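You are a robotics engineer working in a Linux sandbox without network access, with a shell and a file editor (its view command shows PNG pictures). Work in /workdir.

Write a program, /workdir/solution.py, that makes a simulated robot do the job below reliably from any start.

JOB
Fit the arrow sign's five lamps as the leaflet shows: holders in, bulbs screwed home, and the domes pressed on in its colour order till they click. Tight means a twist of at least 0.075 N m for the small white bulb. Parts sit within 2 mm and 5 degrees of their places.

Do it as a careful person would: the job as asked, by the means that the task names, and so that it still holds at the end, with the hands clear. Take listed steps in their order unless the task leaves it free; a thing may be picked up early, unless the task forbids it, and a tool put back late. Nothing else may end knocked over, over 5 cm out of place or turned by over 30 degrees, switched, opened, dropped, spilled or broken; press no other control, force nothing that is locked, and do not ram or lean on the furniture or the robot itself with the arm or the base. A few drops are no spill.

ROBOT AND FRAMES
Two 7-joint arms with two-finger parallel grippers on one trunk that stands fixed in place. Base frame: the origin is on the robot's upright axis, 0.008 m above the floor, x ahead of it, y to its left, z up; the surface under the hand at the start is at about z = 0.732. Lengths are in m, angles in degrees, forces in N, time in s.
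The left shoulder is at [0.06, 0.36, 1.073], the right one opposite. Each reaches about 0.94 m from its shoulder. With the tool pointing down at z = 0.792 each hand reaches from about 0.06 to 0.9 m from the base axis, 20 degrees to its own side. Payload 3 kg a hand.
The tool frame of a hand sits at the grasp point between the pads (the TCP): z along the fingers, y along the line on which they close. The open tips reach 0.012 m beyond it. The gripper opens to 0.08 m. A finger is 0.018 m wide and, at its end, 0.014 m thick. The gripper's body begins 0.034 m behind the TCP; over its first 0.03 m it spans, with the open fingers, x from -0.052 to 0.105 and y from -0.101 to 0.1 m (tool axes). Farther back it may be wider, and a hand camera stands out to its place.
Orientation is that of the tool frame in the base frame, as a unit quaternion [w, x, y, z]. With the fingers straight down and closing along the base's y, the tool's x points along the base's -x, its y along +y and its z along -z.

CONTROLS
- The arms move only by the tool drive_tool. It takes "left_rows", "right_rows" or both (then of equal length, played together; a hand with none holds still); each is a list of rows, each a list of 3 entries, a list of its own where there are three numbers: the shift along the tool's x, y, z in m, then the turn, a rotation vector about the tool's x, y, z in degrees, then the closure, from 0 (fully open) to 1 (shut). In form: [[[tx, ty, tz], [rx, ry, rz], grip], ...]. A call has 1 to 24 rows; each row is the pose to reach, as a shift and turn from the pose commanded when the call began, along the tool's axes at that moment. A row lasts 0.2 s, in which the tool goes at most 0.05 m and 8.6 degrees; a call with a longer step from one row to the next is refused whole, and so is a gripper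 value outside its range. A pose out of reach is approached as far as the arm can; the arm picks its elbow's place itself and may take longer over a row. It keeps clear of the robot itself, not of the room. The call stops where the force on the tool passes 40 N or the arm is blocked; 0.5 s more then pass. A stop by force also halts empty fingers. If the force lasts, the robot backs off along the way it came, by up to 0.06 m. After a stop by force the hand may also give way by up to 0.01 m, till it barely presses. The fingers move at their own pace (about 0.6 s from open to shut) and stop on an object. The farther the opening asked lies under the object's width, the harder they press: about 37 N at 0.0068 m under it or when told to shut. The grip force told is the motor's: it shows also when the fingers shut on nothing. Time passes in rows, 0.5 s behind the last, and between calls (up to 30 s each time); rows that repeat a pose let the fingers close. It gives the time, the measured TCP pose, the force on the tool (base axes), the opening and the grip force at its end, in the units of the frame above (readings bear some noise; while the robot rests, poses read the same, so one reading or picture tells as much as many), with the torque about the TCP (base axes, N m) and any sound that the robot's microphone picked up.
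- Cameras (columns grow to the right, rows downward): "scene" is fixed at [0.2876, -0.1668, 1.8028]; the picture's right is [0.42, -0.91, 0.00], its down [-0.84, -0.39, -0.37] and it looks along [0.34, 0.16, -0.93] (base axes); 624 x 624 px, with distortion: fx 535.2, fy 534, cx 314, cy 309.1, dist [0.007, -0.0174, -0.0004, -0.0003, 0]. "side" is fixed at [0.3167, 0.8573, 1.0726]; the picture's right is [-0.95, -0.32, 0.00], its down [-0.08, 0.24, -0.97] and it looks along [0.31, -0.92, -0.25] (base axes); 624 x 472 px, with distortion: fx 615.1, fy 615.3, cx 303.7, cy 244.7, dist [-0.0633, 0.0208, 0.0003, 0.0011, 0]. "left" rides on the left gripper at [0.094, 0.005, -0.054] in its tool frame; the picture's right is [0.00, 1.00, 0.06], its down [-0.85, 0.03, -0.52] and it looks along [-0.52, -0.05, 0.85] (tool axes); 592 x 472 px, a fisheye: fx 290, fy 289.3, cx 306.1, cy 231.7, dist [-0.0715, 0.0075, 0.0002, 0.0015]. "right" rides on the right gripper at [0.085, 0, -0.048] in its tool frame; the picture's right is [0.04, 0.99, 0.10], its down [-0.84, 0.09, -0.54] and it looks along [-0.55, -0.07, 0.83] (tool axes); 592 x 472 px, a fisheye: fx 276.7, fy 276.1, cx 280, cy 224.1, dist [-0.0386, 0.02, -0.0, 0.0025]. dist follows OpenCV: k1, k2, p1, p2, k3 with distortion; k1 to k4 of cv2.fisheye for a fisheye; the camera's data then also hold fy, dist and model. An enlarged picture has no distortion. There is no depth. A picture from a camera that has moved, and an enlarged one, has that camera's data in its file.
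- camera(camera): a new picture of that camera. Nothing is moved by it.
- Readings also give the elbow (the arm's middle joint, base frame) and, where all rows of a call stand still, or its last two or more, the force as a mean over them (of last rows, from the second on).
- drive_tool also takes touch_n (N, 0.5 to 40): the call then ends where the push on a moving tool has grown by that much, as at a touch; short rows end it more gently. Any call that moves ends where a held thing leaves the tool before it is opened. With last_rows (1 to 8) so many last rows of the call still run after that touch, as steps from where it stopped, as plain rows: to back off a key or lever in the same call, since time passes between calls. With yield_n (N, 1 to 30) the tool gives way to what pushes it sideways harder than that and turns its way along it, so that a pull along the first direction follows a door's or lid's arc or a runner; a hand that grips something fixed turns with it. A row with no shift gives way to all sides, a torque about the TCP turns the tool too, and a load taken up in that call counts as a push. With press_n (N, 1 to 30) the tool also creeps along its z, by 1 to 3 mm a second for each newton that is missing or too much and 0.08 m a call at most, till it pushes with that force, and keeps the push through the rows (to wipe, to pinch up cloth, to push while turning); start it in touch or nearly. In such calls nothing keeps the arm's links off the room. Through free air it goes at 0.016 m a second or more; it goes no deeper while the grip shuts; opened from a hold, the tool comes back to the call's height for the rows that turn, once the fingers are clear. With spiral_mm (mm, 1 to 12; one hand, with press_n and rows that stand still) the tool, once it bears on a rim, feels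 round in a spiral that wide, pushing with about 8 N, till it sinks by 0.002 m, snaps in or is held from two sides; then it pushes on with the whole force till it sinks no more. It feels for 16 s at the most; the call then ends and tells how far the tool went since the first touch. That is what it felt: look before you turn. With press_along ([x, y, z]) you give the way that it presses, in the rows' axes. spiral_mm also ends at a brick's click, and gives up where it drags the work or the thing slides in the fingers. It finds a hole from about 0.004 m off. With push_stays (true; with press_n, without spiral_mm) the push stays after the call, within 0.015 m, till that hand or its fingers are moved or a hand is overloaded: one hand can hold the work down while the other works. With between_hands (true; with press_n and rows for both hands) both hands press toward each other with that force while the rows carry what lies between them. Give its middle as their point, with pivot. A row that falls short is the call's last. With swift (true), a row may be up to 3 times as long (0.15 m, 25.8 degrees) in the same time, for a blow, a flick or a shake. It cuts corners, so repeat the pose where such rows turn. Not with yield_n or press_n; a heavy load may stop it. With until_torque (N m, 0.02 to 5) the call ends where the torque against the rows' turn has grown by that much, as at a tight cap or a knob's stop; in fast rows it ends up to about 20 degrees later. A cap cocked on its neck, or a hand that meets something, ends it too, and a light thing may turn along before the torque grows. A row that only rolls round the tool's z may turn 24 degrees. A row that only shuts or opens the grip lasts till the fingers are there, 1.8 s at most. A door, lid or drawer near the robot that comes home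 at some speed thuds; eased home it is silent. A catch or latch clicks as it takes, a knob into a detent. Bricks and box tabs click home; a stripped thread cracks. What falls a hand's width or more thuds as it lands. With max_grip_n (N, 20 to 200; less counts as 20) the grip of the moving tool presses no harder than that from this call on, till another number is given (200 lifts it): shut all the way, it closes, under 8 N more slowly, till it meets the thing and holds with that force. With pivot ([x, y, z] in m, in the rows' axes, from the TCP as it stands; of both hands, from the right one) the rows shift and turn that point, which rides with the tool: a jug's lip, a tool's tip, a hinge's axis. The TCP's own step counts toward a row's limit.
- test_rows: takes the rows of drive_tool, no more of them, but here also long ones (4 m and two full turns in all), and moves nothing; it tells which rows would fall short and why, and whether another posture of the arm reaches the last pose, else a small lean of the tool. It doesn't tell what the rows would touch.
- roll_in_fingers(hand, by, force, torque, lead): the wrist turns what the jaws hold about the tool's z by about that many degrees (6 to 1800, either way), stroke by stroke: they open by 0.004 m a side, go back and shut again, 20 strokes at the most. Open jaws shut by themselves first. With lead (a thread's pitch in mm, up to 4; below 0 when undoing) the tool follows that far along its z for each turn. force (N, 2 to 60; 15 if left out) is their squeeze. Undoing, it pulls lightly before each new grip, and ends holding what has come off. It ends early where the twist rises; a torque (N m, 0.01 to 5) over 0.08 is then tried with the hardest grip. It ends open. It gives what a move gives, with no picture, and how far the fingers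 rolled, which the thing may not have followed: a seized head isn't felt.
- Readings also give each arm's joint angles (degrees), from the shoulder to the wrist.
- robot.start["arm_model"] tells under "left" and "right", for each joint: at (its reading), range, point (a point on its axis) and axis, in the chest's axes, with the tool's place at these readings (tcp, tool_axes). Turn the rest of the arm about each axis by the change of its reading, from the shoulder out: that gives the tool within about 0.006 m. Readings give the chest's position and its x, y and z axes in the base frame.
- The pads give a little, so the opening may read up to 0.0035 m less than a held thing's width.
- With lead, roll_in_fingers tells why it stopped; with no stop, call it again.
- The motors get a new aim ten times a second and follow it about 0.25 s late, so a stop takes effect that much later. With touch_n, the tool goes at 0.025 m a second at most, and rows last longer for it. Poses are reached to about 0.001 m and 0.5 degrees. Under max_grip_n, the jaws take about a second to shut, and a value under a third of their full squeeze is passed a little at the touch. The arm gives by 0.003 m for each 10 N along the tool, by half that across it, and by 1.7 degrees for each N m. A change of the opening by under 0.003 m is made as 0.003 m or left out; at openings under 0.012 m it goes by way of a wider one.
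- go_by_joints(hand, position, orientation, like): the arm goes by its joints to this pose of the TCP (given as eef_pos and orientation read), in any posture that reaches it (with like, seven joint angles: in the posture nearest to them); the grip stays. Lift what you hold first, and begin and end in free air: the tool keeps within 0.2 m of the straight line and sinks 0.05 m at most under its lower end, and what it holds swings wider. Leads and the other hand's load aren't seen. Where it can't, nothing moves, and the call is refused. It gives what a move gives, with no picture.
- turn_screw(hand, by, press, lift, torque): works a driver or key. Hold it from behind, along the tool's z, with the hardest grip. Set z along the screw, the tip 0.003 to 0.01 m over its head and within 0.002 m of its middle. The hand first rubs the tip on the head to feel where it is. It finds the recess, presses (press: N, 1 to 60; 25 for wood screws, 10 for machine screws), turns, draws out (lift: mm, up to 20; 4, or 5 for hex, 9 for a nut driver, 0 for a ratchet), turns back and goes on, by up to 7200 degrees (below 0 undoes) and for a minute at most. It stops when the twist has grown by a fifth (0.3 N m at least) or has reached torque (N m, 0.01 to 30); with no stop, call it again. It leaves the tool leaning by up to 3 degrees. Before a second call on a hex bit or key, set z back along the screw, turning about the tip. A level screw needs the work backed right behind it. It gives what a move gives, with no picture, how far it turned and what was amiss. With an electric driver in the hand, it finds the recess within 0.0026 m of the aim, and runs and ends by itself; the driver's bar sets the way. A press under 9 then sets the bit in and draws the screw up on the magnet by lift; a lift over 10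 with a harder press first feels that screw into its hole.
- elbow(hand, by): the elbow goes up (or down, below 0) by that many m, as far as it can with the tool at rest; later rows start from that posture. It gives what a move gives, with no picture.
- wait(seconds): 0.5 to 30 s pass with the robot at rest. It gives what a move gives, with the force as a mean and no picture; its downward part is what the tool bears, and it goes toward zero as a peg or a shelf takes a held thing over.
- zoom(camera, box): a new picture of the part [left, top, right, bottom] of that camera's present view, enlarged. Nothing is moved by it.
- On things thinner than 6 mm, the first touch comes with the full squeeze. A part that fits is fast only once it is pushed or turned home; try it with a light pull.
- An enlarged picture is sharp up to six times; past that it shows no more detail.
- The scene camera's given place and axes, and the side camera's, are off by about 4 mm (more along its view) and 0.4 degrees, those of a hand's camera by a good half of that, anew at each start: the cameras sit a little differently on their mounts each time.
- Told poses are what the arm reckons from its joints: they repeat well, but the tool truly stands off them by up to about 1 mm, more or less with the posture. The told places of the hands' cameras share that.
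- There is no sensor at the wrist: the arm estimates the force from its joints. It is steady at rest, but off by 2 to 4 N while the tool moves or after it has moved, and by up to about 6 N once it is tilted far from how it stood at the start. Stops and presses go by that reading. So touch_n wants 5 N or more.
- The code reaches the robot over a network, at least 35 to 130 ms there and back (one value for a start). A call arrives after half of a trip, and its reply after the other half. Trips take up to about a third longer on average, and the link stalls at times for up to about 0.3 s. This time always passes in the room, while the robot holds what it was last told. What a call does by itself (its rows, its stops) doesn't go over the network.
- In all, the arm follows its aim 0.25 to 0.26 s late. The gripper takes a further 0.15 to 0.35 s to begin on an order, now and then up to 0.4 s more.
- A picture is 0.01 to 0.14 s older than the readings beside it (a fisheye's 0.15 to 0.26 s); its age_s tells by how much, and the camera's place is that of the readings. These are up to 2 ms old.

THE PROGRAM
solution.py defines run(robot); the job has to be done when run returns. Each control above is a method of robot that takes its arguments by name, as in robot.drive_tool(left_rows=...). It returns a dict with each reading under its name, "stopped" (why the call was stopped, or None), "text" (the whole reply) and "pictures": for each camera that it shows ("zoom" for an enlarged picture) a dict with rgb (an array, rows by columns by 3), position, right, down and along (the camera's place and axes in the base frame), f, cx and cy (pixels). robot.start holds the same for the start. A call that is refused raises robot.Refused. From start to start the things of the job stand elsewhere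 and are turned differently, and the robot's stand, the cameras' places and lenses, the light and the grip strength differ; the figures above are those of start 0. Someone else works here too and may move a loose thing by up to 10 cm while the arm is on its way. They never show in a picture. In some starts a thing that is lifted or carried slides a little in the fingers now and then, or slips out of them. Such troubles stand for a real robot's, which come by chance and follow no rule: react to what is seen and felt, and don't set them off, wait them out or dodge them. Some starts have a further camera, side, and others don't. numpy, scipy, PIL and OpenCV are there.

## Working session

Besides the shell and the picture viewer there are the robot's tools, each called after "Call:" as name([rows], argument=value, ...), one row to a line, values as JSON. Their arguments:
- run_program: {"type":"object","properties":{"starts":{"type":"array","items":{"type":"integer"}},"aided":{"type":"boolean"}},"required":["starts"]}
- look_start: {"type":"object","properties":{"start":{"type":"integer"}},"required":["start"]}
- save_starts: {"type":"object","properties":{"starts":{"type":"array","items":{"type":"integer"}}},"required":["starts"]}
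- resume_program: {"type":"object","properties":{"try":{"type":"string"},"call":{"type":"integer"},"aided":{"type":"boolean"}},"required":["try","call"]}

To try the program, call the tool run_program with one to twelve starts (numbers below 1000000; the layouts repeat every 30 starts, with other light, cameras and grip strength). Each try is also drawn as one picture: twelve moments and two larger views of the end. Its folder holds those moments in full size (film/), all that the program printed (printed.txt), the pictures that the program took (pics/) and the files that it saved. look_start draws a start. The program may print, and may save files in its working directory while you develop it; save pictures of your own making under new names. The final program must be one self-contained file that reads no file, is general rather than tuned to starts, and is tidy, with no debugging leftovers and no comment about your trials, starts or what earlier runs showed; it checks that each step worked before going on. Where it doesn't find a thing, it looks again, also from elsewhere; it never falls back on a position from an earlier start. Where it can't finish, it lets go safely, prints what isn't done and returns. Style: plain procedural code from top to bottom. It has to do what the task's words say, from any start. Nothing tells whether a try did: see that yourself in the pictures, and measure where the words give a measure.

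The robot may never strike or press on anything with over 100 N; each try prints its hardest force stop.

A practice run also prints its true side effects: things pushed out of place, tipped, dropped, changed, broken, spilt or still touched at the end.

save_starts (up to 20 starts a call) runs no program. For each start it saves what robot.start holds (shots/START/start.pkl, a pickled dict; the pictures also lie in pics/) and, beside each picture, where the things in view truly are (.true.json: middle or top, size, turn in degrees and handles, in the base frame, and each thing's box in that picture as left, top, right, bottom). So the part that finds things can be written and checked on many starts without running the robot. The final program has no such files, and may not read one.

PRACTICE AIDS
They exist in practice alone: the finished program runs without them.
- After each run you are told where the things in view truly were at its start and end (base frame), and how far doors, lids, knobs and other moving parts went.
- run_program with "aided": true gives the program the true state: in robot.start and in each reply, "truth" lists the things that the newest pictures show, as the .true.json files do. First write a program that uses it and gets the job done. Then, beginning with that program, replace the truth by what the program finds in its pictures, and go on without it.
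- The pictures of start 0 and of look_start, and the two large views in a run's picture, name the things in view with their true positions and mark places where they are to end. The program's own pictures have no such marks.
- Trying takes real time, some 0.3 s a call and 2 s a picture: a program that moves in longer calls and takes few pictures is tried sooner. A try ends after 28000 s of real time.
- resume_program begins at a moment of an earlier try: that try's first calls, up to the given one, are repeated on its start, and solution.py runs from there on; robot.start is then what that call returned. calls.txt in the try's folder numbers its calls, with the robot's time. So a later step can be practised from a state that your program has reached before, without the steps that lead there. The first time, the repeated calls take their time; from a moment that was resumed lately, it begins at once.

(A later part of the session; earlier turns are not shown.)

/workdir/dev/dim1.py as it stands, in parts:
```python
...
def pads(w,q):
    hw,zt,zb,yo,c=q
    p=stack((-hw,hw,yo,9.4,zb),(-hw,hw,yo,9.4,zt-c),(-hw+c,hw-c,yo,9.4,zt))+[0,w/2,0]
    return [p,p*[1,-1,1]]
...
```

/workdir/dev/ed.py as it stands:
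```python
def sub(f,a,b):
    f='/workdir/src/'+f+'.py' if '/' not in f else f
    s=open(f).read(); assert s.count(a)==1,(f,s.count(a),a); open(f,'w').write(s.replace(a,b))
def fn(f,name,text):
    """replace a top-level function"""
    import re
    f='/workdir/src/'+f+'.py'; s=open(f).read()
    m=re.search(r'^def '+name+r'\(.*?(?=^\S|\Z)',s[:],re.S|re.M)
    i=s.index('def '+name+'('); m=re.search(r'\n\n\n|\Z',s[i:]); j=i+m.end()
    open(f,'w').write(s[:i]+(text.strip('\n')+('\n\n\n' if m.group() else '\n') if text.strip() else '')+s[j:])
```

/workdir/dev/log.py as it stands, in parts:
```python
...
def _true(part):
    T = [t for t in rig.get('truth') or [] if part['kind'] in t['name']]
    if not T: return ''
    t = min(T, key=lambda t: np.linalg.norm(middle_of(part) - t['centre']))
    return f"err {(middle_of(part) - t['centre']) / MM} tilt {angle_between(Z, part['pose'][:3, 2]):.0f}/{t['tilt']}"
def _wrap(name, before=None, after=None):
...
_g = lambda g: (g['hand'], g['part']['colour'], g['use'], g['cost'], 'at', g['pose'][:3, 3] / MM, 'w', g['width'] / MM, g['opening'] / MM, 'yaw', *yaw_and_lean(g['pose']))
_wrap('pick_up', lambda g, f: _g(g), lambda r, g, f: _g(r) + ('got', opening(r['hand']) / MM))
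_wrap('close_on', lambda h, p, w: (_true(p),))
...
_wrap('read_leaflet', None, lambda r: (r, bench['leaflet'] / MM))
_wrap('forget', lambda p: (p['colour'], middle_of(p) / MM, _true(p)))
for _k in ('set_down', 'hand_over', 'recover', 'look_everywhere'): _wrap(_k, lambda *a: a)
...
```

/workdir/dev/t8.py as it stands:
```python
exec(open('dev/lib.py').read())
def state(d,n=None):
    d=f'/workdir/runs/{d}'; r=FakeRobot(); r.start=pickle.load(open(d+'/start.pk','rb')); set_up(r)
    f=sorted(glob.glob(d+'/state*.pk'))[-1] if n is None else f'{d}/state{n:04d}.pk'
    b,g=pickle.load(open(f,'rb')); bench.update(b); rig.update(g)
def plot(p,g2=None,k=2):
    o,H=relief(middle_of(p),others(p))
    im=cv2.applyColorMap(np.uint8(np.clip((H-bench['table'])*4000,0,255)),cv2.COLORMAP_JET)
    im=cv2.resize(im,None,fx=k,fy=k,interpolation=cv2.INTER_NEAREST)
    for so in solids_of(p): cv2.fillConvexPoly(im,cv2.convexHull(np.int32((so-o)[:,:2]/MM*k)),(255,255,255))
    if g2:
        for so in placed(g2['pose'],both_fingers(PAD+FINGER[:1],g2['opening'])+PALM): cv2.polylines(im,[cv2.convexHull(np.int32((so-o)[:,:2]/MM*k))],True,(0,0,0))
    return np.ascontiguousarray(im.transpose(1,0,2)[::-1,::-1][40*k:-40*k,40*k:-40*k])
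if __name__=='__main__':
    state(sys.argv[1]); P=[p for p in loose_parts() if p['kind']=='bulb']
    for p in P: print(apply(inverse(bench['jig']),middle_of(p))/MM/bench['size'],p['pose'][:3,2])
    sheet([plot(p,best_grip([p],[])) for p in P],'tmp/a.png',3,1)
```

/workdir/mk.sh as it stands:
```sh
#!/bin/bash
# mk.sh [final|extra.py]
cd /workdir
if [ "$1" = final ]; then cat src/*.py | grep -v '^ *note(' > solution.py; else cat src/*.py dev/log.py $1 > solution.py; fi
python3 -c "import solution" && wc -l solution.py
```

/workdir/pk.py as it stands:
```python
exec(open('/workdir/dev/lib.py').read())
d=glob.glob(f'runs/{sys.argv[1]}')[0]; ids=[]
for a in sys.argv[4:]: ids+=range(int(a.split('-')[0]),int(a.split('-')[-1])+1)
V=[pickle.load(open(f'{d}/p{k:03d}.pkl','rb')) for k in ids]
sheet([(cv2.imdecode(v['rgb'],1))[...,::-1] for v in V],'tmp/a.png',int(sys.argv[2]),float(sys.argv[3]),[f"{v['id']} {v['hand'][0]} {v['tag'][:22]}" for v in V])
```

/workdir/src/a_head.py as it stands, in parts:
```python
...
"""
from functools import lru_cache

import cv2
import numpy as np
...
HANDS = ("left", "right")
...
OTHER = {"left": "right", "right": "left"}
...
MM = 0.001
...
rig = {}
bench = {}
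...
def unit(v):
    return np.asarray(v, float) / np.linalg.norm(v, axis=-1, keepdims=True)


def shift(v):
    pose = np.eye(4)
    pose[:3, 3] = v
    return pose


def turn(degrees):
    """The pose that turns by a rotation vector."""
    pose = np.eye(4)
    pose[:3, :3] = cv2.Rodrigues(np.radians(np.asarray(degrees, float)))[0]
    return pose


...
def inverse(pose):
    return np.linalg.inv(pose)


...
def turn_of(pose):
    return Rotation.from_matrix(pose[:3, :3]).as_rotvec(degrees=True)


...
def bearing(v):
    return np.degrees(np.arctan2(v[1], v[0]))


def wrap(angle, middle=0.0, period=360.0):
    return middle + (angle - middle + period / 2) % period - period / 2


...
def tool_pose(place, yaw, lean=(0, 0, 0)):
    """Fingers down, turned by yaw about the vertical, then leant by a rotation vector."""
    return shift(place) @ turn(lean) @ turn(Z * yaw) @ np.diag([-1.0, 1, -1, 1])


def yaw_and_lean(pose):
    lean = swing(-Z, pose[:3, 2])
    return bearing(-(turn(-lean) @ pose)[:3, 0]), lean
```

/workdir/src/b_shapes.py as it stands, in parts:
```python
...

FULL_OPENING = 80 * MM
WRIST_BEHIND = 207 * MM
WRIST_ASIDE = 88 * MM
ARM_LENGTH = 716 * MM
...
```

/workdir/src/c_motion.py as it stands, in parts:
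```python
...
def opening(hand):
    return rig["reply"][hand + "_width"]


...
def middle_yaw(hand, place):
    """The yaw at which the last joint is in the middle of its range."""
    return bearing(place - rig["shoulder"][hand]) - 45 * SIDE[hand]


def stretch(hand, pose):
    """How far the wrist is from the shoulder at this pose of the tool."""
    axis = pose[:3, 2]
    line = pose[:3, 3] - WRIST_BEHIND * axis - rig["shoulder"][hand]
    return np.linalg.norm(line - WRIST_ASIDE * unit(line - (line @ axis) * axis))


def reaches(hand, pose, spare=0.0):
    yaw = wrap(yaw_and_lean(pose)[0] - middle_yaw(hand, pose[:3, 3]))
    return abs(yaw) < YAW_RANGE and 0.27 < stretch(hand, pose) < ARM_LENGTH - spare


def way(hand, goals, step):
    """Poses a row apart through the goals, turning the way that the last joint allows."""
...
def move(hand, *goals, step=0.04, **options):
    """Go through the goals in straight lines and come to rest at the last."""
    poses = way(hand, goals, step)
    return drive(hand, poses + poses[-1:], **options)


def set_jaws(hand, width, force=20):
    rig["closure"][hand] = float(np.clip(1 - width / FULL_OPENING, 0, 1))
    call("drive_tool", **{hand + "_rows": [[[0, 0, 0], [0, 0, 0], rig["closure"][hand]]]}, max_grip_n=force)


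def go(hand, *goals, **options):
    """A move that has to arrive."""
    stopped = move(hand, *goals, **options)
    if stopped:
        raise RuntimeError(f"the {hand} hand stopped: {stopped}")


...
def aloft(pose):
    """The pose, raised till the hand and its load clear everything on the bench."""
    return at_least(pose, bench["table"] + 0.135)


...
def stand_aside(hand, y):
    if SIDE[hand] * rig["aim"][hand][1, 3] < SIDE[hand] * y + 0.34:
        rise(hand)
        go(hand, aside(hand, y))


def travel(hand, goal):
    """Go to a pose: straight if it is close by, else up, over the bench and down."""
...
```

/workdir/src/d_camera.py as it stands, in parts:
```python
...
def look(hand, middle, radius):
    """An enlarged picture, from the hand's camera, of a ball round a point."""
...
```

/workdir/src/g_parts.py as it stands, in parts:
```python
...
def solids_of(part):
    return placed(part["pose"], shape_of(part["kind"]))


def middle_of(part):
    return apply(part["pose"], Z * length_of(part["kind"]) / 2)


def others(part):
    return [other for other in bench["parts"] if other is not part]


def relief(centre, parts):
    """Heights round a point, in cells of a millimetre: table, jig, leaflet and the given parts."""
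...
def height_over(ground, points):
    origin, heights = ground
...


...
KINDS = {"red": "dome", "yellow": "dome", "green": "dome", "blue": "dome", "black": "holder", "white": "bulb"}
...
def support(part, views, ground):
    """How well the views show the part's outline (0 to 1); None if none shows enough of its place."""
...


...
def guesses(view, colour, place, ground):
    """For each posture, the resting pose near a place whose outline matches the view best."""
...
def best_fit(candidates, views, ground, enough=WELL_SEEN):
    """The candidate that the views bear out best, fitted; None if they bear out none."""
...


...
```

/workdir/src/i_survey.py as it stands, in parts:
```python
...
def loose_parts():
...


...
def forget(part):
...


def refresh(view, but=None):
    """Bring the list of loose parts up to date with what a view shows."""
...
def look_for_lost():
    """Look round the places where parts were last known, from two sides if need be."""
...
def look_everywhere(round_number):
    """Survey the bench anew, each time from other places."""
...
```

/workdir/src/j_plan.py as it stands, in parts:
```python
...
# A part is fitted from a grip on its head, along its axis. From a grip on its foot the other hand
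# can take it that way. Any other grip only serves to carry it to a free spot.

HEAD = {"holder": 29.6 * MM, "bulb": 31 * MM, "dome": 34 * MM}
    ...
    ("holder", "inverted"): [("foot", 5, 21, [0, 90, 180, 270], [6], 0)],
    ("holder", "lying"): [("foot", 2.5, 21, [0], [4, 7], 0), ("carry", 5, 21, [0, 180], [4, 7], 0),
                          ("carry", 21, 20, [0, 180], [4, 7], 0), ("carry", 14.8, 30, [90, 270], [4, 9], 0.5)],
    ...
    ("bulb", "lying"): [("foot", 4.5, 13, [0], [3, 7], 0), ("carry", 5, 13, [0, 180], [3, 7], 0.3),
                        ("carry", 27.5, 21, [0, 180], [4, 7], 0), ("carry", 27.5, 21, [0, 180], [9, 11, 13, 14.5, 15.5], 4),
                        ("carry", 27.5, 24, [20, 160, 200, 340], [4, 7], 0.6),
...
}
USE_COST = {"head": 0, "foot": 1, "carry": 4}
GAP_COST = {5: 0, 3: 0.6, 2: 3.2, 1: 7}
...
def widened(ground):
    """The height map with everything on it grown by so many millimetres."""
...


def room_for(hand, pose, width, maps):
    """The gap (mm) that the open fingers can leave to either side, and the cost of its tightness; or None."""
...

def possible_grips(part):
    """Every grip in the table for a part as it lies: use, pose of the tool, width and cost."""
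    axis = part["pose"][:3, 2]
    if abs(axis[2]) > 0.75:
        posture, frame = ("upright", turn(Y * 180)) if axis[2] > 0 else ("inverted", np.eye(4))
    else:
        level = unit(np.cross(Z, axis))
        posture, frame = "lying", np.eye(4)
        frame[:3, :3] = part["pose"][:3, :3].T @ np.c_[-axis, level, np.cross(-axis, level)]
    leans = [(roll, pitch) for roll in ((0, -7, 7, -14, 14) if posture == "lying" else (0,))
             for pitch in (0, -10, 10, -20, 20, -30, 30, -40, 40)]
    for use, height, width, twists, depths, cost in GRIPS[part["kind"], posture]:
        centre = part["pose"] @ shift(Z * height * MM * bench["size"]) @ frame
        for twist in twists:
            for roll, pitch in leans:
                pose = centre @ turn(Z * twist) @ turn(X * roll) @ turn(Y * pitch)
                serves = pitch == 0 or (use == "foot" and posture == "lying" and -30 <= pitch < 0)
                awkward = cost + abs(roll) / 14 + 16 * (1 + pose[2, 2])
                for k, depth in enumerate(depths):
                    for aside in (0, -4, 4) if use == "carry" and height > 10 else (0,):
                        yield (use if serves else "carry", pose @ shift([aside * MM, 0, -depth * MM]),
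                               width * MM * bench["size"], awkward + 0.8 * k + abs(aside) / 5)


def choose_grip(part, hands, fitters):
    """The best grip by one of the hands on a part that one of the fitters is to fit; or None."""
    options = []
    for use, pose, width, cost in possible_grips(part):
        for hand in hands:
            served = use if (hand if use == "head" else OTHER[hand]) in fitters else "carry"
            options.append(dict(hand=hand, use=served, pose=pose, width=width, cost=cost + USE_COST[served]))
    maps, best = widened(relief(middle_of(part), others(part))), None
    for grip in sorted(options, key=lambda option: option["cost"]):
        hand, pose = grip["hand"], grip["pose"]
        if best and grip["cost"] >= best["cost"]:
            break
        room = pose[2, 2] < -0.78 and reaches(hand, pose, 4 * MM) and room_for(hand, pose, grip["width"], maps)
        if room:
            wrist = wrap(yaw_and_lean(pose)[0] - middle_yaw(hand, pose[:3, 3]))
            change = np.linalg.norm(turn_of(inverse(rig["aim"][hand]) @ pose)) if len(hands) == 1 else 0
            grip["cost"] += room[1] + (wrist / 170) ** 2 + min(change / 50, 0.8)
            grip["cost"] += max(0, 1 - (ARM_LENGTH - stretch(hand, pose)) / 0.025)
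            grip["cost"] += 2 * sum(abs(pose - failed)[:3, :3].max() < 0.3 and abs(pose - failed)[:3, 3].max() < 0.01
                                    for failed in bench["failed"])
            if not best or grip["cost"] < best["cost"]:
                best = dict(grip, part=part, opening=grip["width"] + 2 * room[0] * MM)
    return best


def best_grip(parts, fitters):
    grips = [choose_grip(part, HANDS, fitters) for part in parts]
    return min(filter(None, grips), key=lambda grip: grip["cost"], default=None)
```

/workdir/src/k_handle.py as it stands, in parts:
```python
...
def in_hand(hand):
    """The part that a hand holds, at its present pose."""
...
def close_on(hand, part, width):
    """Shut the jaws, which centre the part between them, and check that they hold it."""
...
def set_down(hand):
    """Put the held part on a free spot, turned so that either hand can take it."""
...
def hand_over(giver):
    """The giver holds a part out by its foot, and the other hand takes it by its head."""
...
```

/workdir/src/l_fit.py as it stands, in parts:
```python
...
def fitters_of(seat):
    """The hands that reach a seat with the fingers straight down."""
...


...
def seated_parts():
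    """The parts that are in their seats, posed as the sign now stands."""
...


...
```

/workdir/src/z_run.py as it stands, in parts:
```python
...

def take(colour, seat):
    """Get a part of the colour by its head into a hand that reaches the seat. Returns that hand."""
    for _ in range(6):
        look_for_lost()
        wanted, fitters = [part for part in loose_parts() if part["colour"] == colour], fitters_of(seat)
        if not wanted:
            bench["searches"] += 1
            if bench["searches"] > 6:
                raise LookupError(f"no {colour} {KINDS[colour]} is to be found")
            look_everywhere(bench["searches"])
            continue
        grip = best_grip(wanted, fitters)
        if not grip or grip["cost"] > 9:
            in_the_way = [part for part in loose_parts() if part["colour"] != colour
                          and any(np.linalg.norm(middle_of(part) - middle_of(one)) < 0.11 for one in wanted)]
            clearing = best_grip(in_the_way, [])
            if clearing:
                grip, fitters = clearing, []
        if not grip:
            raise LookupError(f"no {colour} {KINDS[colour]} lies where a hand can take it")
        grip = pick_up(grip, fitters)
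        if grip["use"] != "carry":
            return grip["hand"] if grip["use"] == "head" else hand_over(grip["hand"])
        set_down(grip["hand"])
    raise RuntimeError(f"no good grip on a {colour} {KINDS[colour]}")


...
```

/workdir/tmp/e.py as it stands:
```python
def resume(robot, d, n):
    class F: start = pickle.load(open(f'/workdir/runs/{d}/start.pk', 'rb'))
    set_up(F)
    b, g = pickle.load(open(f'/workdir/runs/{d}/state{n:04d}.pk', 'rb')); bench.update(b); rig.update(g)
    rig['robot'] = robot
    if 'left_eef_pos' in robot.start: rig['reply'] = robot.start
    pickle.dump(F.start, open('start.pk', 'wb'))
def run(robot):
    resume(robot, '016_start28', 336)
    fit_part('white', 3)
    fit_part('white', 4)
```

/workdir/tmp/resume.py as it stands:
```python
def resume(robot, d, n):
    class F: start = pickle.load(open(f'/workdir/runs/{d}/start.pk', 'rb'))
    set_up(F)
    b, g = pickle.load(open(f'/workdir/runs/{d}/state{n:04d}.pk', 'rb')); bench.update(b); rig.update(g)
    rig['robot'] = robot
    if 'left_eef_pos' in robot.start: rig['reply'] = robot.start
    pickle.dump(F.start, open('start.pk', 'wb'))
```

Call:
resume_program(try="016_start28", call=336, aided=true)

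```text
start 28: the program ran to its end; ended at 1159 s after 157 calls; force stops 0; side effects: none; picture: runs/017_start28/film.png
truly, at the start (base frame, m): black lamp holder middle [0.479, 0.108, 0.764], turned -163.0 degrees; black lamp holder middle [0.592, 0.297, 0.756], turned 109.0 degrees; black lamp holder middle [0.745, 0.266, 0.764], turned -81.0 degrees; black lamp holder middle [0.706, 0.287, 0.764], turned -13.0 degrees; black lamp holder middle [0.813, -0.05, 0.764], turned -142.0 degrees; small white bulb middle [0.766, 0.192, 0.76], turned -41.0 degrees; yellow lamp dome middle [0.742, -0.164, 0.777], turned 173.0 degrees; small white bulb middle [0.818, 0.167, 0.76], turned 7.0 degrees; red lamp dome middle [0.639, -0.476, 0.777], turned -11.0 degrees; small white bulb middle [0.697, 0.122, 0.77], turned -40.0 degrees; blue lamp dome middle [0.574, -0.442, 0.777], turned 148.0 degrees; small white bulb middle [0.758, 0.069, 0.76], turned 13.0 degrees; yellow lamp dome middle [0.744, -0.223, 0.777], turned 90.0 degrees; small white bulb middle [0.767, 0.016, 0.76], turned 10.0 degrees; green lamp dome middle [0.797, -0.463, 0.777], turned 138.0 degrees; arrow sign body middle [0.612, -0.108, 0.763], turned -83.0 degrees
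truly, at the end (base frame, m): black lamp holder middle [0.617, -0.16, 0.776], turned -83.0 degrees; black lamp holder middle [0.6, -0.011, 0.776], turned -173.0 degrees; black lamp holder middle [0.591, 0.062, 0.776], turned -83.0 degrees; black lamp holder middle [0.609, -0.086, 0.776], turned 6.0 degrees; black lamp holder middle [0.626, -0.234, 0.776], turned -172.0 degrees; small white bulb middle [0.6, -0.011, 0.799], turned 105.0 degrees; yellow lamp dome middle [0.742, -0.165, 0.777], turned 173.0 degrees; small white bulb middle [0.609, -0.086, 0.799], turned 110.0 degrees; red lamp dome middle [0.639, -0.476, 0.777], turned -11.0 degrees; small white bulb middle [0.591, 0.062, 0.799], turned 114.0 degrees; blue lamp dome middle [0.574, -0.443, 0.777], turned 148.0 degrees; small white bulb middle [0.617, -0.16, 0.799], turned 105.0 degrees; yellow lamp dome middle [0.744, -0.224, 0.777], turned 90.0 degrees; small white bulb middle [0.626, -0.234, 0.799], turned 106.0 degrees; green lamp dome middle [0.797, -0.463, 0.777], turned 138.0 degrees; arrow sign body middle [0.611, -0.108, 0.763], turned -83.0 degrees
Lamp 4: the left hand closed to 0 mm on the bulb
Lamp 4: the left hand closed to 0 mm on the bulb
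Lamp 4: the right hand closed to 0 mm on the bulb
Lamp 4: the left hand closed to 0 mm on the bulb
Lamp 4: no room for the left hand at the bulb
```

```bash
cd /workdir; cut -c1-200 runs/017_start28/notes.txt | head -50; python3 pk.py 017_start28 4 0.55 0 1 3 5 7 8 10 11
```

```text
#0 p0 fit_part ======= white 3 real 788 sim 778.9
#0 p0 pick_up left white carry 12.22 at [758.4  63.4 775.3] w 21.63 32.63 yaw -77.4 [-2.3 -0.5  0. ]
#8 p2 close_on err [-0.2  1.2  0.1] tilt 90/90
#10 p2 !! close_on RuntimeError('the left hand closed to 0 mm on the bulb')
#10 p2 recover
#12 p2 pick_up left white carry 12.52 at [764.8  23.4 775.5] w 21.63 32.63 yaw -80.02 [ 0.  0. -0.]
#19 p4 close_on err [-0.5  1.6  0.2] tilt 90/90
#21 p4 !! close_on RuntimeError('the left hand closed to 0 mm on the bulb')
#21 p4 recover
#23 p4 pick_up right white carry 14.07 at [765.   24.9 776.1] w 21.63 32.63 yaw 99.93 [ 9.9  1.7 -0. ]
#31 p6 close_on err [-0.5  1.3  0.1] tilt 90/90
#33 p6 !! close_on RuntimeError('the right hand closed to 0 mm on the bulb')
#33 p6 recover
#35 p6 pick_up left white carry 14.2 at [759.6  63.2 775.6] w 21.63 32.63 yaw -75.48 [ 0.  0. -0.]
#38 p7 forget white [766.5  16.3 760.1] err [5.5 2.3 0.1] tilt 90/90
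#43 p8 close_on err [-1.1  0.1  0.1] tilt 90/90
#45 p8 !! close_on RuntimeError('the left hand closed to 0 mm on the bulb')
#45 p8 recover
#47 p8 pick_up left white carry 13.27 at [759.3  21.9 775.3] w 21.63 32.63 yaw -82.82 [-1.1 -0.1  0. ]
#49 p9 forget white [757.9  69.1 760.1] err [2.9 1.1 0.1] tilt 90/90
#51 p10 !! pick_up RuntimeError('no room for the left hand at the bulb')
#51 p10 recover
#53 p10 pick_up left white carry 13.88 at [757.7  63.5 775.6] w 21.63 32.63 yaw -72.66 [-22.1   0.6   0. ]
#60 p12 close_on err [-0.8  0.3  0.1] tilt 89/90
#62 p12 pick_up: left white carry 14.69 at [757.6  63.6 776. ] w 21.63 32.63 yaw -72.53 [-22.1   0.5   0. ] got 20.0
#62 p12 set_down left
#67 p12 pick_up left white foot 1.28 at [435.7  -8.8 754.4] w 13.39 24.39 yaw -179.07 [ 0. -0.  0.]
#76 p14 close_on err [0.5 0.3 0.4] tilt 90/90
#78 p14 pick_up: left white foot 1.28 at [436.  -12.3 754.4] w 13.39 24.39 yaw -178.51 [ 0. -0.  0.] got 11.5
#78 p14 hand_over left
#83 p16 refit_held [ 5.4 -0.   1.7] [-57.3   0.    0.1]
#83 p16 refit_held: [ 4.2 -0.4  3.5] [-57.3   1.   -0.9] err [-0.5 -0.1 -0.4] tilt 44/45 0.76 0.89
#86 p16 close_on err [-0.5 -0.2 -0.3] tilt 44/45
#96 p18 seat score 0.88 322
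#96 p18 seat_offset: [0.3 1.1 0. ]
#96 p18 seat score 0.83 253
#96 p18 seat_offset: [-1.1 -0.9  0.1]
#96 p18 refit_held [-0.1  0.  32.2] [ -0.   -0.  -57.3]
#96 p18 refit_held: [-1.7  0.  33.5] [  1.2   0.1 -57.3] err [ 0.5  0.3 -0.4] tilt 1/1 0.89 0.81
#98 p18 entered bulb 11.27 [ 0.3  0.2 -0. ]
#101 p18 twist [ 617.7 -160.   811.2]
#102 p18 twist: [ 616.7 -159.2  808.2] fingers rolled: 517.0 strokes: 5 stopped: the twist at the wrist rose to the torque asked for
#106 p20 seat score 0.88 309
#106 p20 seat_offset: [-0.1  0.2  0. ]
#106 p20 seat score 0.82 247
#106 p20 seat_offset: [-1.1 -0.8  0. ]
#106 p20 seated bulb [-0.2  0.2 -0.2] 0.1 0.83 err [ 0.9  0.8 -0.1] tilt 0/0
#106 p20 fit_part ======= white 4 real 1021 sim 1017.5
#106 p20 pick_up right white carry 10.76 at [763.6  14.7 766.8] w 42.23 47.23 yaw 6.67 [ 6.3 -9.3  0. ]
#115 p22 close_on err [ 1.4  0.6 -2.1] tilt 92/90
```

View /workdir/tmp/a.png

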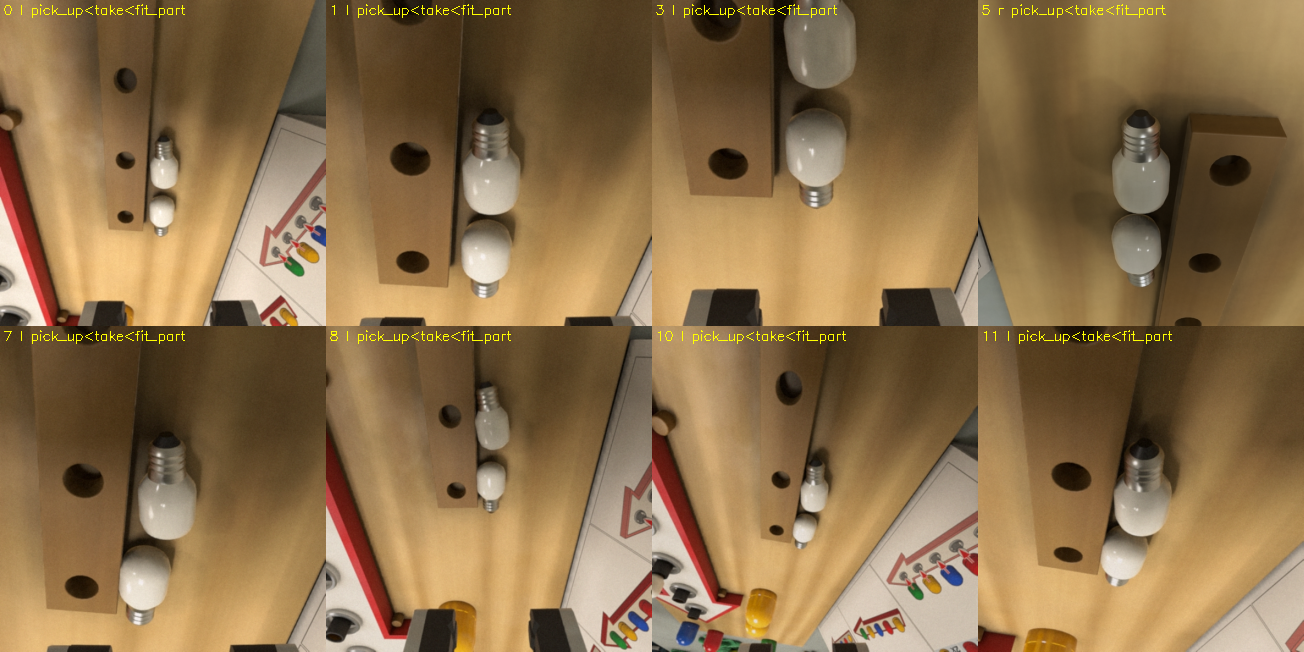

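```bash
cd /workdir && python3 - <<'E'
exec(open('dev/ed.py').read())
sub('j_plan','''# can take it that way. Any other grip only serves to carry it to a free spot.
''','''# can take it that way. Any other grip only serves to carry it to a free spot. Where the fingers
# cannot get down beside a bulb, their open tips can still roll it clear.
''')
sub('j_plan',''' ("carry", 27.5, 21, [0, 180], [9, 11, 13, 14.5, 15.5], 4),''',''' ("roll", 27.5, 21, [0, 180], [12, 16, 18], 0),''')
sub('j_plan','''("carry", 5, 21, [0, 180], [4, 7], 0),''','''("carry", 5, 21, [0, 180], [4, 7, 12, 16], 0),''')
sub('j_plan','''"carry": 4}''','''"carry": 4, "roll": 10}''')
sub('j_plan','''serves = pitch == 0 or (use == "foot" and posture == "lying" and -30 <= pitch < 0)''','''serves = pitch == 0 or use == "roll" or (use == "foot" and posture == "lying" and -30 <= pitch < 0)''')
fn('j_plan','choose_grip','''
def choose_grip(part, hands, fitters, obstacles):
    """The best grip by one of the hands on a part that one of the fitters is to fit; or None."""
    options = []
    for use, pose, width, cost in possible_grips(part):
        for hand in hands:
            served = use if use == "roll" or (hand if use == "head" else OTHER[hand]) in fitters else "carry"
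            options.append(dict(hand=hand, use=served, pose=pose, width=width, cost=cost + USE_COST[served]))
    maps, best = widened(relief(middle_of(part), [other for other in obstacles if other is not part])), None
    for grip in sorted(options, key=lambda option: option["cost"]):
        hand, pose = grip["hand"], grip["pose"]
        if best and grip["cost"] >= best["cost"]:
            break
        room = pose[2, 2] < -0.78 and reaches(hand, pose, 4 * MM) and room_for(hand, pose, grip["width"], maps)
        if room:
            wrist = wrap(yaw_and_lean(pose)[0] - middle_yaw(hand, pose[:3, 3]))
            change = np.linalg.norm(turn_of(inverse(rig["aim"][hand]) @ pose)) if len(hands) == 1 else 0
            grip["cost"] += room[1] + (wrist / 170) ** 2 + min(change / 50, 0.8)
            grip["cost"] += max(0, 1 - (ARM_LENGTH - stretch(hand, pose)) / 0.025)
            grip["cost"] += 2 * sum(abs(pose - failed)[:3, :3].max() < 0.3 and abs(pose - failed)[:3, 3].max() < 0.01
                                    for failed in bench["failed"])
            if not best or grip["cost"] < best["cost"]:
                best = dict(grip, part=part, fitters=fitters, opening=grip["width"] + 2 * room[0] * MM)
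    return best
''')
fn('j_plan','best_grip','''
def best_grip(parts, fitters, obstacles):
    grips = [choose_grip(part, HANDS, fitters, obstacles) for part in parts]
    return min(filter(None, grips), key=lambda grip: grip["cost"], default=None)


def next_grip(colour, fitters):
    """The best grip on a loose part of the colour or, if these are hemmed in, on a part that is in the way; or None."""
    wanted = [part for part in loose_parts() if part["colour"] == colour]
    grip = best_grip(wanted, fitters, bench["parts"])
    if grip and grip["cost"] < 9:
        return grip
    eased = best_grip(wanted, fitters, wanted + seated_parts())
    if eased and (not grip or eased["cost"] < grip["cost"] - 2):
        gaps = [(np.linalg.norm(middle_of(part) - middle_of(eased["part"])), part) for part in loose_parts()]
        for gap, part in sorted(gaps, key=lambda entry: entry[0]):
            clearing = gap < 0.14 and part["colour"] != colour and best_grip([part], [], bench["parts"])
            if clearing:
                return clearing
    return grip
''')
fn('k_handle','pick_up','''
def come_down(grip):
    """Bring the open jaws down round a part, looking at it twice on the way. Returns the grip as it then is."""
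    hand, part, views = grip["hand"], grip["part"], []
    stand_aside(OTHER[hand], grip["pose"][1, 3])
    for height, radius in ((0.115, 0.125), (0.06, 0.06)):
        travel(hand, shift(Z * height) @ grip["pose"])
        views.append(look(hand, middle_of(part), radius))
        if len(views) == 1:
            refresh(views[0], but=part)
        ground = relief(middle_of(part), others(part))
        found = best_fit([part] + guesses(views[-1], part["colour"], middle_of(part), ground), views, ground, 0.5)
        if not found or (support(found, views[-1:], ground) or 1) < 0.45:
            forget(part)
            raise RuntimeError(f"the {part['colour']} {part['kind']} is not where it was")
        part.update(found)
        grip = choose_grip(part, [hand], grip["fitters"], bench["parts"])
        if not grip:
            raise RuntimeError(f"no room for the {hand} hand at the {part['kind']}")
    bench["failed"].append(grip["pose"])
    forget(part)
    travel(hand, lifted(grip["pose"], 0.05))
    set_jaws(hand, grip["opening"])
    go(hand, grip["pose"], step=5 * MM, touch_n=8)
    return grip


def lifted(pose, distance):
    """The tool's pose, raised in the plane of its pads."""
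    return shift(distance * unit(Z - pose[:3, 1] * pose[2, 1])) @ pose


def pick_up(grip):
    hand, clear = grip["hand"], lifted(grip["pose"], 0.03)
    close_on(hand, grip["part"], grip["width"])
    go(hand, clear, aloft(clear), step=0.02)
    in_hand(hand)
    bench["failed"].pop()


def roll_clear(grip):
    """Roll a bulb between the open fingertips toward the middle of the free lane across its axis."""
    hand, part, pose = grip["hand"], grip["part"], grip["pose"]
    across, ground = unit(np.cross(Z, part["pose"][:3, 2])), relief(middle_of(part), bench["parts"])
    maps, corners, half_way = widened(ground), np.concatenate(solids_of(part)), np.zeros(3)
    for side in (across, -across):
        for offset in np.outer(np.arange(5, 61, 5) * MM, side):
            if (height_over(ground, corners + offset).min() < -4 * MM or not reaches(hand, shift(offset) @ pose)
                    or not room_for(hand, shift(offset) @ pose, grip["width"], maps)):
                break
            half_way += 2.5 * MM * side
    move(hand, shift(half_way) @ pose, step=2.5 * MM, touch_n=8)
    go(hand, lifted(rig["aim"][hand], 0.03), step=5 * MM)
''')
fn('z_run','take','''
def take(colour, seat):
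    """Get a part of the colour by its head into a hand that reaches the seat. Returns that hand."""
    for _ in range(8):
        look_for_lost()
        grip = next_grip(colour, fitters_of(seat))
        if not grip:
            bench["searches"] += 1
            if bench["searches"] > 6:
                raise LookupError(f"no {colour} {KINDS[colour]} is found where a hand can take it")
            look_everywhere(bench["searches"])
            continue
        grip = come_down(grip)
        if grip["use"] == "roll":
            roll_clear(grip)
            continue
        pick_up(grip)
        if grip["use"] != "carry":
            return grip["hand"] if grip["use"] == "head" else hand_over(grip["hand"])
        set_down(grip["hand"])
    raise RuntimeError(f"no good grip on a {colour} {KINDS[colour]}")
''')
sub('dev/log.py',"""_wrap('pick_up', lambda g, f: _g(g), lambda r, g, f: _g(r) + ('got', opening(r['hand']) / MM))""","""_wrap('come_down', _g, lambda r, g: _g(r))
_wrap('pick_up', None, lambda r, g: ('got', opening(g['hand']) / MM))
_wrap('roll_clear', None, lambda r, g: ((rig['aim'][g['hand']] - g['pose'])[:3, 3] / MM,))""")
sub('dev/log.py',"""_wrap('forget', lambda p: (p['colour'], middle_of(p) / MM, _true(p)))""","""_wrap('forget', lambda p: (sys._getframe(2).f_code.co_name, p['colour'], middle_of(p) / MM, _true(p)))""")
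E
./mk.sh tmp/e.py
```

```text
1669 solution.py
```

Call:
resume_program(try="016_start28", call=336, aided=true)

```text
start 28: the program crashed; ended at 3026 s after 1200 calls; force stops 0; side effects: none; picture: runs/018_start28/film.png
truly, at the start (base frame, m): black lamp holder middle [0.479, 0.108, 0.764], turned -163.0 degrees; black lamp holder middle [0.592, 0.297, 0.756], turned 109.0 degrees; black lamp holder middle [0.745, 0.266, 0.764], turned -81.0 degrees; black lamp holder middle [0.706, 0.287, 0.764], turned -13.0 degrees; black lamp holder middle [0.813, -0.05, 0.764], turned -142.0 degrees; small white bulb middle [0.766, 0.192, 0.76], turned -41.0 degrees; yellow lamp dome middle [0.742, -0.164, 0.777], turned 173.0 degrees; small white bulb middle [0.818, 0.167, 0.76], turned 7.0 degrees; red lamp dome middle [0.639, -0.476, 0.777], turned -11.0 degrees; small white bulb middle [0.697, 0.122, 0.77], turned -40.0 degrees; blue lamp dome middle [0.574, -0.442, 0.777], turned 148.0 degrees; small white bulb middle [0.758, 0.069, 0.76], turned 13.0 degrees; yellow lamp dome middle [0.744, -0.223, 0.777], turned 90.0 degrees; small white bulb middle [0.767, 0.016, 0.76], turned 10.0 degrees; green lamp dome middle [0.797, -0.463, 0.777], turned 138.0 degrees; arrow sign body middle [0.612, -0.108, 0.763], turned -83.0 degrees
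truly, at the end (base frame, m): black lamp holder middle [0.617, -0.16, 0.776], turned -84.0 degrees; black lamp holder middle [0.6, -0.011, 0.776], turned -173.0 degrees; black lamp holder middle [0.591, 0.062, 0.776], turned -83.0 degrees; black lamp holder middle [0.609, -0.086, 0.776], turned 6.0 degrees; black lamp holder middle [0.627, -0.234, 0.776], turned -173.0 degrees; small white bulb middle [0.6, -0.011, 0.799], turned 105.0 degrees; yellow lamp dome middle [0.742, -0.165, 0.777], turned 173.0 degrees; small white bulb middle [0.609, -0.086, 0.799], turned 110.0 degrees; red lamp dome middle [0.639, -0.476, 0.777], turned -11.0 degrees; small white bulb middle [0.591, 0.062, 0.799], turned 114.0 degrees; blue lamp dome middle [0.574, -0.442, 0.777], turned 148.0 degrees; small white bulb middle [0.758, 0.069, 0.76], turned 13.0 degrees; yellow lamp dome middle [0.744, -0.224, 0.777], turned 90.0 degrees; small white bulb middle [0.767, 0.015, 0.76], turned 10.0 degrees; green lamp dome middle [0.797, -0.463, 0.777], turned 138.0 degrees; arrow parts board middle [0.679, -0.1, 0.751], turned -83.0 degrees
Lamp 4: no good grip on a white bulb
Lamp 4: no good grip on a white bulb
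Lamp 4: no good grip on a white bulb
Lamp 4: no good grip on a white bulb
Lamp 4: no good grip on a white bulb
Lamp 4: no good grip on a white bulb
Lamp 4: no good grip on a white bulb
Lamp 4: no good grip on a white bulb
Lamp 4: no good grip on a white bulb
Lamp 4: no good grip on a white bulb
Lamp 4: no good grip on a white bulb
Lamp 4: no good grip on a white bulb
Traceback (most recent call last):
  File "solution.py", line 1668, in run
    fit_part('white', 3)
    ~~~~~~~~^^^^^^^^^^^^
  File "solution.py", line 1632, in wrapped
    try: r = f(*a, **k)
             ~^^^^^^^^^
  File "solution.py", line 1565, in fit_part
    raise LookupError(f"the {KINDS[colour]} of lamp {seat + 1} could not be fitted")
LookupError: the bulb of lamp 4 could not be fitted
```

```bash
cd /workdir; grep -v "seat" runs/018_start28/notes.txt | cut -c1-170 | head -40
```

```text
#0 p0 fit_part ======= white 3 real 1 sim 778.9
#0 p0 come_down left white roll 11.82 at [758.4  63.4 775.8] w 21.63 32.63 yaw -77.4 [-2.3 -0.5  0. ]
#5 p2 forget come_down white [756.9  69.5 760.2] err [-1.1  0.5  0.2] tilt 89/90
#8 p2 come_down: left white roll 11.11 at [757.8  65.5 776. ] w 21.63 32.63 yaw -77.5 [-10.8  -2.4   0. ]
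#10 p2 roll_clear: [ 2.5  0.4 30.2]
#13 p3 come_down left white roll 12.12 at [764.8  23.4 776. ] w 21.63 32.63 yaw -80.02 [ 0.  0. -0.]
#18 p5 forget come_down white [766.4  16.4 760.2] err [-0.6  1.4  0.2] tilt 90/90
#21 p5 come_down: left white roll 12.13 at [765.2  23.5 776.2] w 21.63 32.63 yaw -80.22 [-0. -0.  0.]
#23 p5 roll_clear: [ 2.5  0.4 29.9]
#26 p6 come_down left white roll 12.41 at [759.4  59.8 775.9] w 21.63 32.63 yaw -77.46 [ 9.8  2.2 -0. ]
#30 p8 forget come_down white [757.3  69.8 760.2] err [-0.7  0.8  0.2] tilt 90/90
#33 p8 come_down: left white roll 12.42 at [759.6  60.1 775.9] w 21.63 32.63 yaw -77.2 [ 9.8  2.2 -0. ]
#35 p8 roll_clear: [ 0. -0. 30.]
#38 p9 come_down right white roll 12.79 at [765.1  19.9 775.9] w 21.63 32.63 yaw 99.94 [ 9.8  1.7 -0. ]
#43 p11 forget come_down white [766.3  15.2 760. ] err [-0.7  0.2  0. ] tilt 90/90
#46 p11 come_down: right white roll 12.81 at [765.6  19.5 775.8] w 21.63 32.63 yaw 100.18 [ 9.8  1.8 -0. ]
#48 p11 roll_clear: [-0.  -0.1 30.1]
#52 p12 come_down left white roll 13.57 at [763.7  29.3 777.1] w 21.63 32.63 yaw -80.24 [-19.7  -3.4   0. ]
#56 p14 forget come_down white [766.1  16.5 760.1] err [-0.9  1.5  0.1] tilt 90/90
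#59 p14 come_down: left white roll 13.57 at [763.8  29.7 777. ] w 21.63 32.63 yaw -80.14 [-19.7  -3.4   0. ]
#61 p14 roll_clear: [ 2.5  0.4 30. ]
#64 p15 come_down left white roll 13.85 at [758.1  65.6 777.8] w 21.63 32.63 yaw -77.33 [-9.8 -2.2  0. ]
#68 p17 forget come_down white [757.3  69.2 759.1] err [-0.7  0.2 -0.9] tilt 88/90
#71 p17 come_down: left white roll 13.95 at [758.1  65.7 776.9] w 21.63 32.63 yaw -77.09 [-11.3  -2.6   0. ]
#73 p17 roll_clear: [ 4.9  1.2 29.9]
#76 p18 come_down left white roll 14.12 at [764.8  23.  776.1] w 21.63 32.63 yaw -80.15 [ 0.  0. -0.]
#80 p20 forget come_down white [766.2  16.5 760.1] err [-0.8  1.5  0.1] tilt 90/90
#83 p20 come_down: left white roll 14.12 at [765.   23.6 776.1] w 21.63 32.63 yaw -80.04 [-0. -0.  0.]
#85 p20 roll_clear: [ 2.5  0.4 30. ]
#88 p21 come_down left white roll 14.41 at [759.2  59.8 775.9] w 21.63 32.63 yaw -77.26 [ 9.8  2.2 -0. ]
#92 p23 forget come_down white [757.3  70.  760.1] err [-0.7  1.   0.1] tilt 90/90
#95 p23 come_down: left white roll 14.43 at [759.5  60.3 775.9] w 21.63 32.63 yaw -77.17 [ 9.8  2.2 -0. ]
#97 p23 roll_clear: [ 0.   0.  29.9]
#97 p23 !! take RuntimeError('no good grip on a white bulb')
#97 p23 recover
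#101 p24 come_down right white roll 14.8 at [765.4  19.9 775.9] w 21.63 32.63 yaw 100.24 [ 9.8  1.8 -0. ]
#106 p26 forget come_down white [766.7  15.6 760.2] err [-0.3  0.6  0.2] tilt 90/90
#109 p26 come_down: right white roll 14.82 at [766.   20.  775.9] w 21.63 32.63 yaw 99.74 [ 9.9  1.7 -0. ]
#111 p26 roll_clear: [-0.1  0.1 29.8]
#115 p27 come_down left white roll 15.57 at [764.   28.9 777. ] w 21.63 32.63 yaw -80.41 [-19.7  -3.3   0. ]
```

```bash
cd /workdir && rm -f runs/018_start28/p*.pkl && python3 - <<'E'
exec(open('dev/ed.py').read())
sub('j_plan','''Any other grip only serves to carry it to a free spot. Where the fingers
# cannot get down beside a bulb, their open tips can still roll it clear.
''','''Any other grip only serves to carry it to a free spot.
''')
sub('j_plan',''' ("roll", 27.5, 21, [0, 180], [12, 16, 18], 0),''','')
sub('j_plan','''"carry": 4, "roll": 10}''','''"carry": 4}''')
sub('j_plan','''pitch == 0 or use == "roll" or (''','''pitch == 0 or (''')
sub('j_plan','''use if use == "roll" or (hand''','''use if (hand''')
fn('j_plan','best_grip','''
def choose_push(part, hands, fitters, obstacles):
    """The push with the shut fingers, across a part's axis, after which it is best gripped; or None."""
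    rest = [other for other in obstacles if other is not part]
    ground, corners, pushes = relief(middle_of(part), rest), np.concatenate(solids_of(part)), []
    maps, body = widened(ground), solids_of(part)[-1].mean(axis=0)
    for side, distance in product((90, -90), MM * np.array([14, 22, 30])):
        heading = bearing(part["pose"][:3, 2]) + side
        ahead = turn(Z * heading)[:3, 0]
        if height_over(ground, corners + np.linspace(0, distance, 6)[:, None, None] * ahead).min() < -4 * MM:
            continue
        after = choose_grip(dict(part, pose=shift(distance * ahead) @ part["pose"]), HANDS, fitters, rest)
        touching = body + ahead * (((corners - body) @ ahead).min() - FINGER_THICKNESS)
        for hand, yaw, height in product(hands if after else [], (heading + 90, heading - 90), (7, 11, 14, 16, 18)):
            poses = [tool_pose(touching + way * ahead + Z * height * MM, yaw) for way in np.linspace(-4 * MM, distance, 6)]
            rooms = [reaches(hand, pose, 4 * MM) and room_for(hand, pose, 0, maps) for pose in poses]
            if all(rooms):
                cost = after["cost"] + 2 + height / 10 + max(room[1] for room in rooms) / 2 + wrist_cost(hand, poses[0])
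                pushes.append(dict(hand=hand, use="push", pose=poses[0], end=poses[-1], opening=0, cost=cost,
                                   part=part, fitters=fitters))
    return cheapest(pushes)


def cheapest(grips):
    return min(filter(None, grips), key=lambda grip: grip["cost"], default=None)


def best_grip(parts, fitters, obstacles, choose=choose_grip):
    return cheapest([choose(part, HANDS, fitters, obstacles) for part in parts])
''')
sub('j_plan','''            if clearing:
                return clearing
    return grip
''','''            if clearing:
                return clearing
    return cheapest([grip, best_grip(wanted, fitters, bench["parts"], choose_push)])
''')
sub('j_plan','''"""The best grip on a loose part of the colour or, if these are hemmed in, on a part that is in the way; or None."""''','''"""The best grip on a loose part of the colour; or None.

    If they are all hemmed in, it is a grip on a part that is in the way, or a push that frees one.
    """''')
sub('j_plan','''            wrist = wrap(yaw_and_lean(pose)[0] - middle_yaw(hand, pose[:3, 3]))
''','')
sub('j_plan','(wrist / 170) ** 2','wrist_cost(hand, pose)')
sub('j_plan','''def possible_grips(part):''','''def wrist_cost(hand, pose):
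    return (wrap(yaw_and_lean(pose)[0] - middle_yaw(hand, pose[:3, 3])) / 170) ** 2


def possible_grips(part):''')
sub('j_plan','for way in np.linspace(-4 * MM, distance, 6)]','for s in np.linspace(-4 * MM, distance, 6)]')
sub('j_plan','touching + way * ahead','touching + s * ahead')
sub('a_head','from functools import lru_cache\n','from functools import lru_cache\nfrom itertools import product\n')
sub('b_shapes','FULL_OPENING = 80 * MM\n','FULL_OPENING = 80 * MM\nFINGER_THICKNESS = 14 * MM\n')
fn('k_handle','roll_clear','''
def push_clear(push):
    move(push["hand"], push["end"], step=2 * MM, touch_n=8)
    go(push["hand"], lifted(rig["aim"][push["hand"]], 0.03), step=5 * MM)
''')
sub('k_handle','''        grip = choose_grip(part, [hand], grip["fitters"], bench["parts"])
''','''        choose = choose_push if grip["use"] == "push" else choose_grip
        grip = choose(part, [hand], grip["fitters"], bench["parts"])
''')
sub('k_handle','Bring the open jaws down round a part,','Bring the jaws down to a part,')
sub('z_run','''"roll":
            roll_clear(grip)''','''"push":
            push_clear(grip)''')
sub('dev/log.py',"'roll_clear'","'push_clear'")
E
cat > tmp/q.py <<'E'
exec(open('dev/t8.py').read().split("if __name__")[0])
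import time; t=time.time()
state('016_start28'); g=next_grip('white',fitters_of(3)); print(time.time()-t)
print(g['hand'],g['use'],g['cost'],g['pose'][:3,3]/MM,g['end'][:3,3]/MM,yaw_and_lean(g['pose']),middle_of(g['part'])/MM)
E
python3 tmp/q.py
cat tmp/resume.py > tmp/e.py; cat >> tmp/e.py <<'E'
def run(robot):
    resume(robot, '016_start28', 336)
    for k in range(4):
        look_for_lost()
        grip = come_down(next_grip('white', fitters_of(3)))
        if grip['use'] == 'push': push_clear(grip)
        else:
            pick_up(grip); set_down(grip['hand']); break
E
./mk.sh tmp/e.py
```

```text
3.822134256362915
left push 10.029642563265824 [736.04  20.62 775.98] [769.52  26.52 775.98] (np.float64(-80.01595597335718), array([0., 0., 0.])) [766.05  16.3  759.98]
1696 solution.py
```

Call:
resume_program(try="016_start28", call=336, aided=true)

```text
start 28: the program crashed; ended at 779 s after 0 calls; force stops 0; side effects: none; picture: runs/019_start28/film.png
truly, at the start (base frame, m): black lamp holder middle [0.479, 0.108, 0.764], turned -163.0 degrees; black lamp holder middle [0.592, 0.297, 0.756], turned 109.0 degrees; black lamp holder middle [0.745, 0.266, 0.764], turned -81.0 degrees; black lamp holder middle [0.706, 0.287, 0.764], turned -13.0 degrees; black lamp holder middle [0.813, -0.05, 0.764], turned -142.0 degrees; small white bulb middle [0.766, 0.192, 0.76], turned -41.0 degrees; yellow lamp dome middle [0.742, -0.164, 0.777], turned 173.0 degrees; small white bulb middle [0.818, 0.167, 0.76], turned 7.0 degrees; red lamp dome middle [0.639, -0.476, 0.777], turned -11.0 degrees; small white bulb middle [0.697, 0.122, 0.77], turned -40.0 degrees; blue lamp dome middle [0.574, -0.442, 0.777], turned 148.0 degrees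; small white bulb middle [0.758, 0.069, 0.76], turned 13.0 degrees; yellow lamp dome middle [0.744, -0.223, 0.777], turned 90.0 degrees; small white bulb middle [0.767, 0.016, 0.76], turned 10.0 degrees; green lamp dome middle [0.797, -0.463, 0.777], turned 138.0 degrees; arrow sign body middle [0.612, -0.108, 0.763], turned -83.0 degrees
truly, at the end (base frame, m): black lamp holder middle [0.617, -0.16, 0.776], turned -84.0 degrees; black lamp holder middle [0.6, -0.011, 0.776], turned -173.0 degrees; black lamp holder middle [0.591, 0.062, 0.776], turned -83.0 degrees; black lamp holder middle [0.609, -0.086, 0.776], turned 6.0 degrees; black lamp holder middle [0.627, -0.234, 0.776], turned -173.0 degrees; small white bulb middle [0.6, -0.011, 0.799], turned 105.0 degrees; yellow lamp dome middle [0.742, -0.165, 0.777], turned 173.0 degrees; small white bulb middle [0.609, -0.086, 0.799], turned 110.0 degrees; red lamp dome middle [0.639, -0.476, 0.777], turned -11.0 degrees; small white bulb middle [0.591, 0.062, 0.799], turned 114.0 degrees; blue lamp dome middle [0.574, -0.442, 0.777], turned 148.0 degrees; small white bulb middle [0.758, 0.069, 0.76], turned 13.0 degrees; yellow lamp dome middle [0.744, -0.224, 0.777], turned 90.0 degrees; small white bulb middle [0.767, 0.015, 0.76], turned 10.0 degrees; green lamp dome middle [0.797, -0.463, 0.777], turned 138.0 degrees; arrow sign body middle [0.611, -0.108, 0.763], turned -83.0 degrees
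Traceback (most recent call last):
  File "solution.py", line 1693, in run
    grip = come_down(next_grip('white', fitters_of(3)))
  File "solution.py", line 1654, in wrapped
    if before: note(name, *before(*a, **k))
                           ~~~~~~^^^^^^^^^
  File "solution.py", line 1662, in <lambda>
    _g = lambda g: (g['hand'], g['part']['colour'], g['use'], g['cost'], 'at', g['pose'][:3, 3] / MM, 'w', g['width'] / MM, g['opening'] / MM, 'yaw', *yaw_and_lean(g['pose']))
                                                                                                           ~^^^^^^^^^
KeyError: 'width'
```

```bash
cd /workdir; d=$(ls -d runs/*_start28 | tail -1); echo $d; cut -c1-170 $d/notes.txt | head -40; grep -A4 "come_down: left white push" $d/moves.txt | cut -c1-200
```

```text
runs/019_start28cut: runs/019_start28/notes.txt: No such file or directory
grep: runs/019_start28/moves.txt: No such file or directory
```

```bash
cd /workdir && sed -i "s/g\['width'\] \/ MM/g.get('width', 0) \/ MM/" dev/log.py && ./mk.sh tmp/e.py
```

```text
1696 solution.py
```

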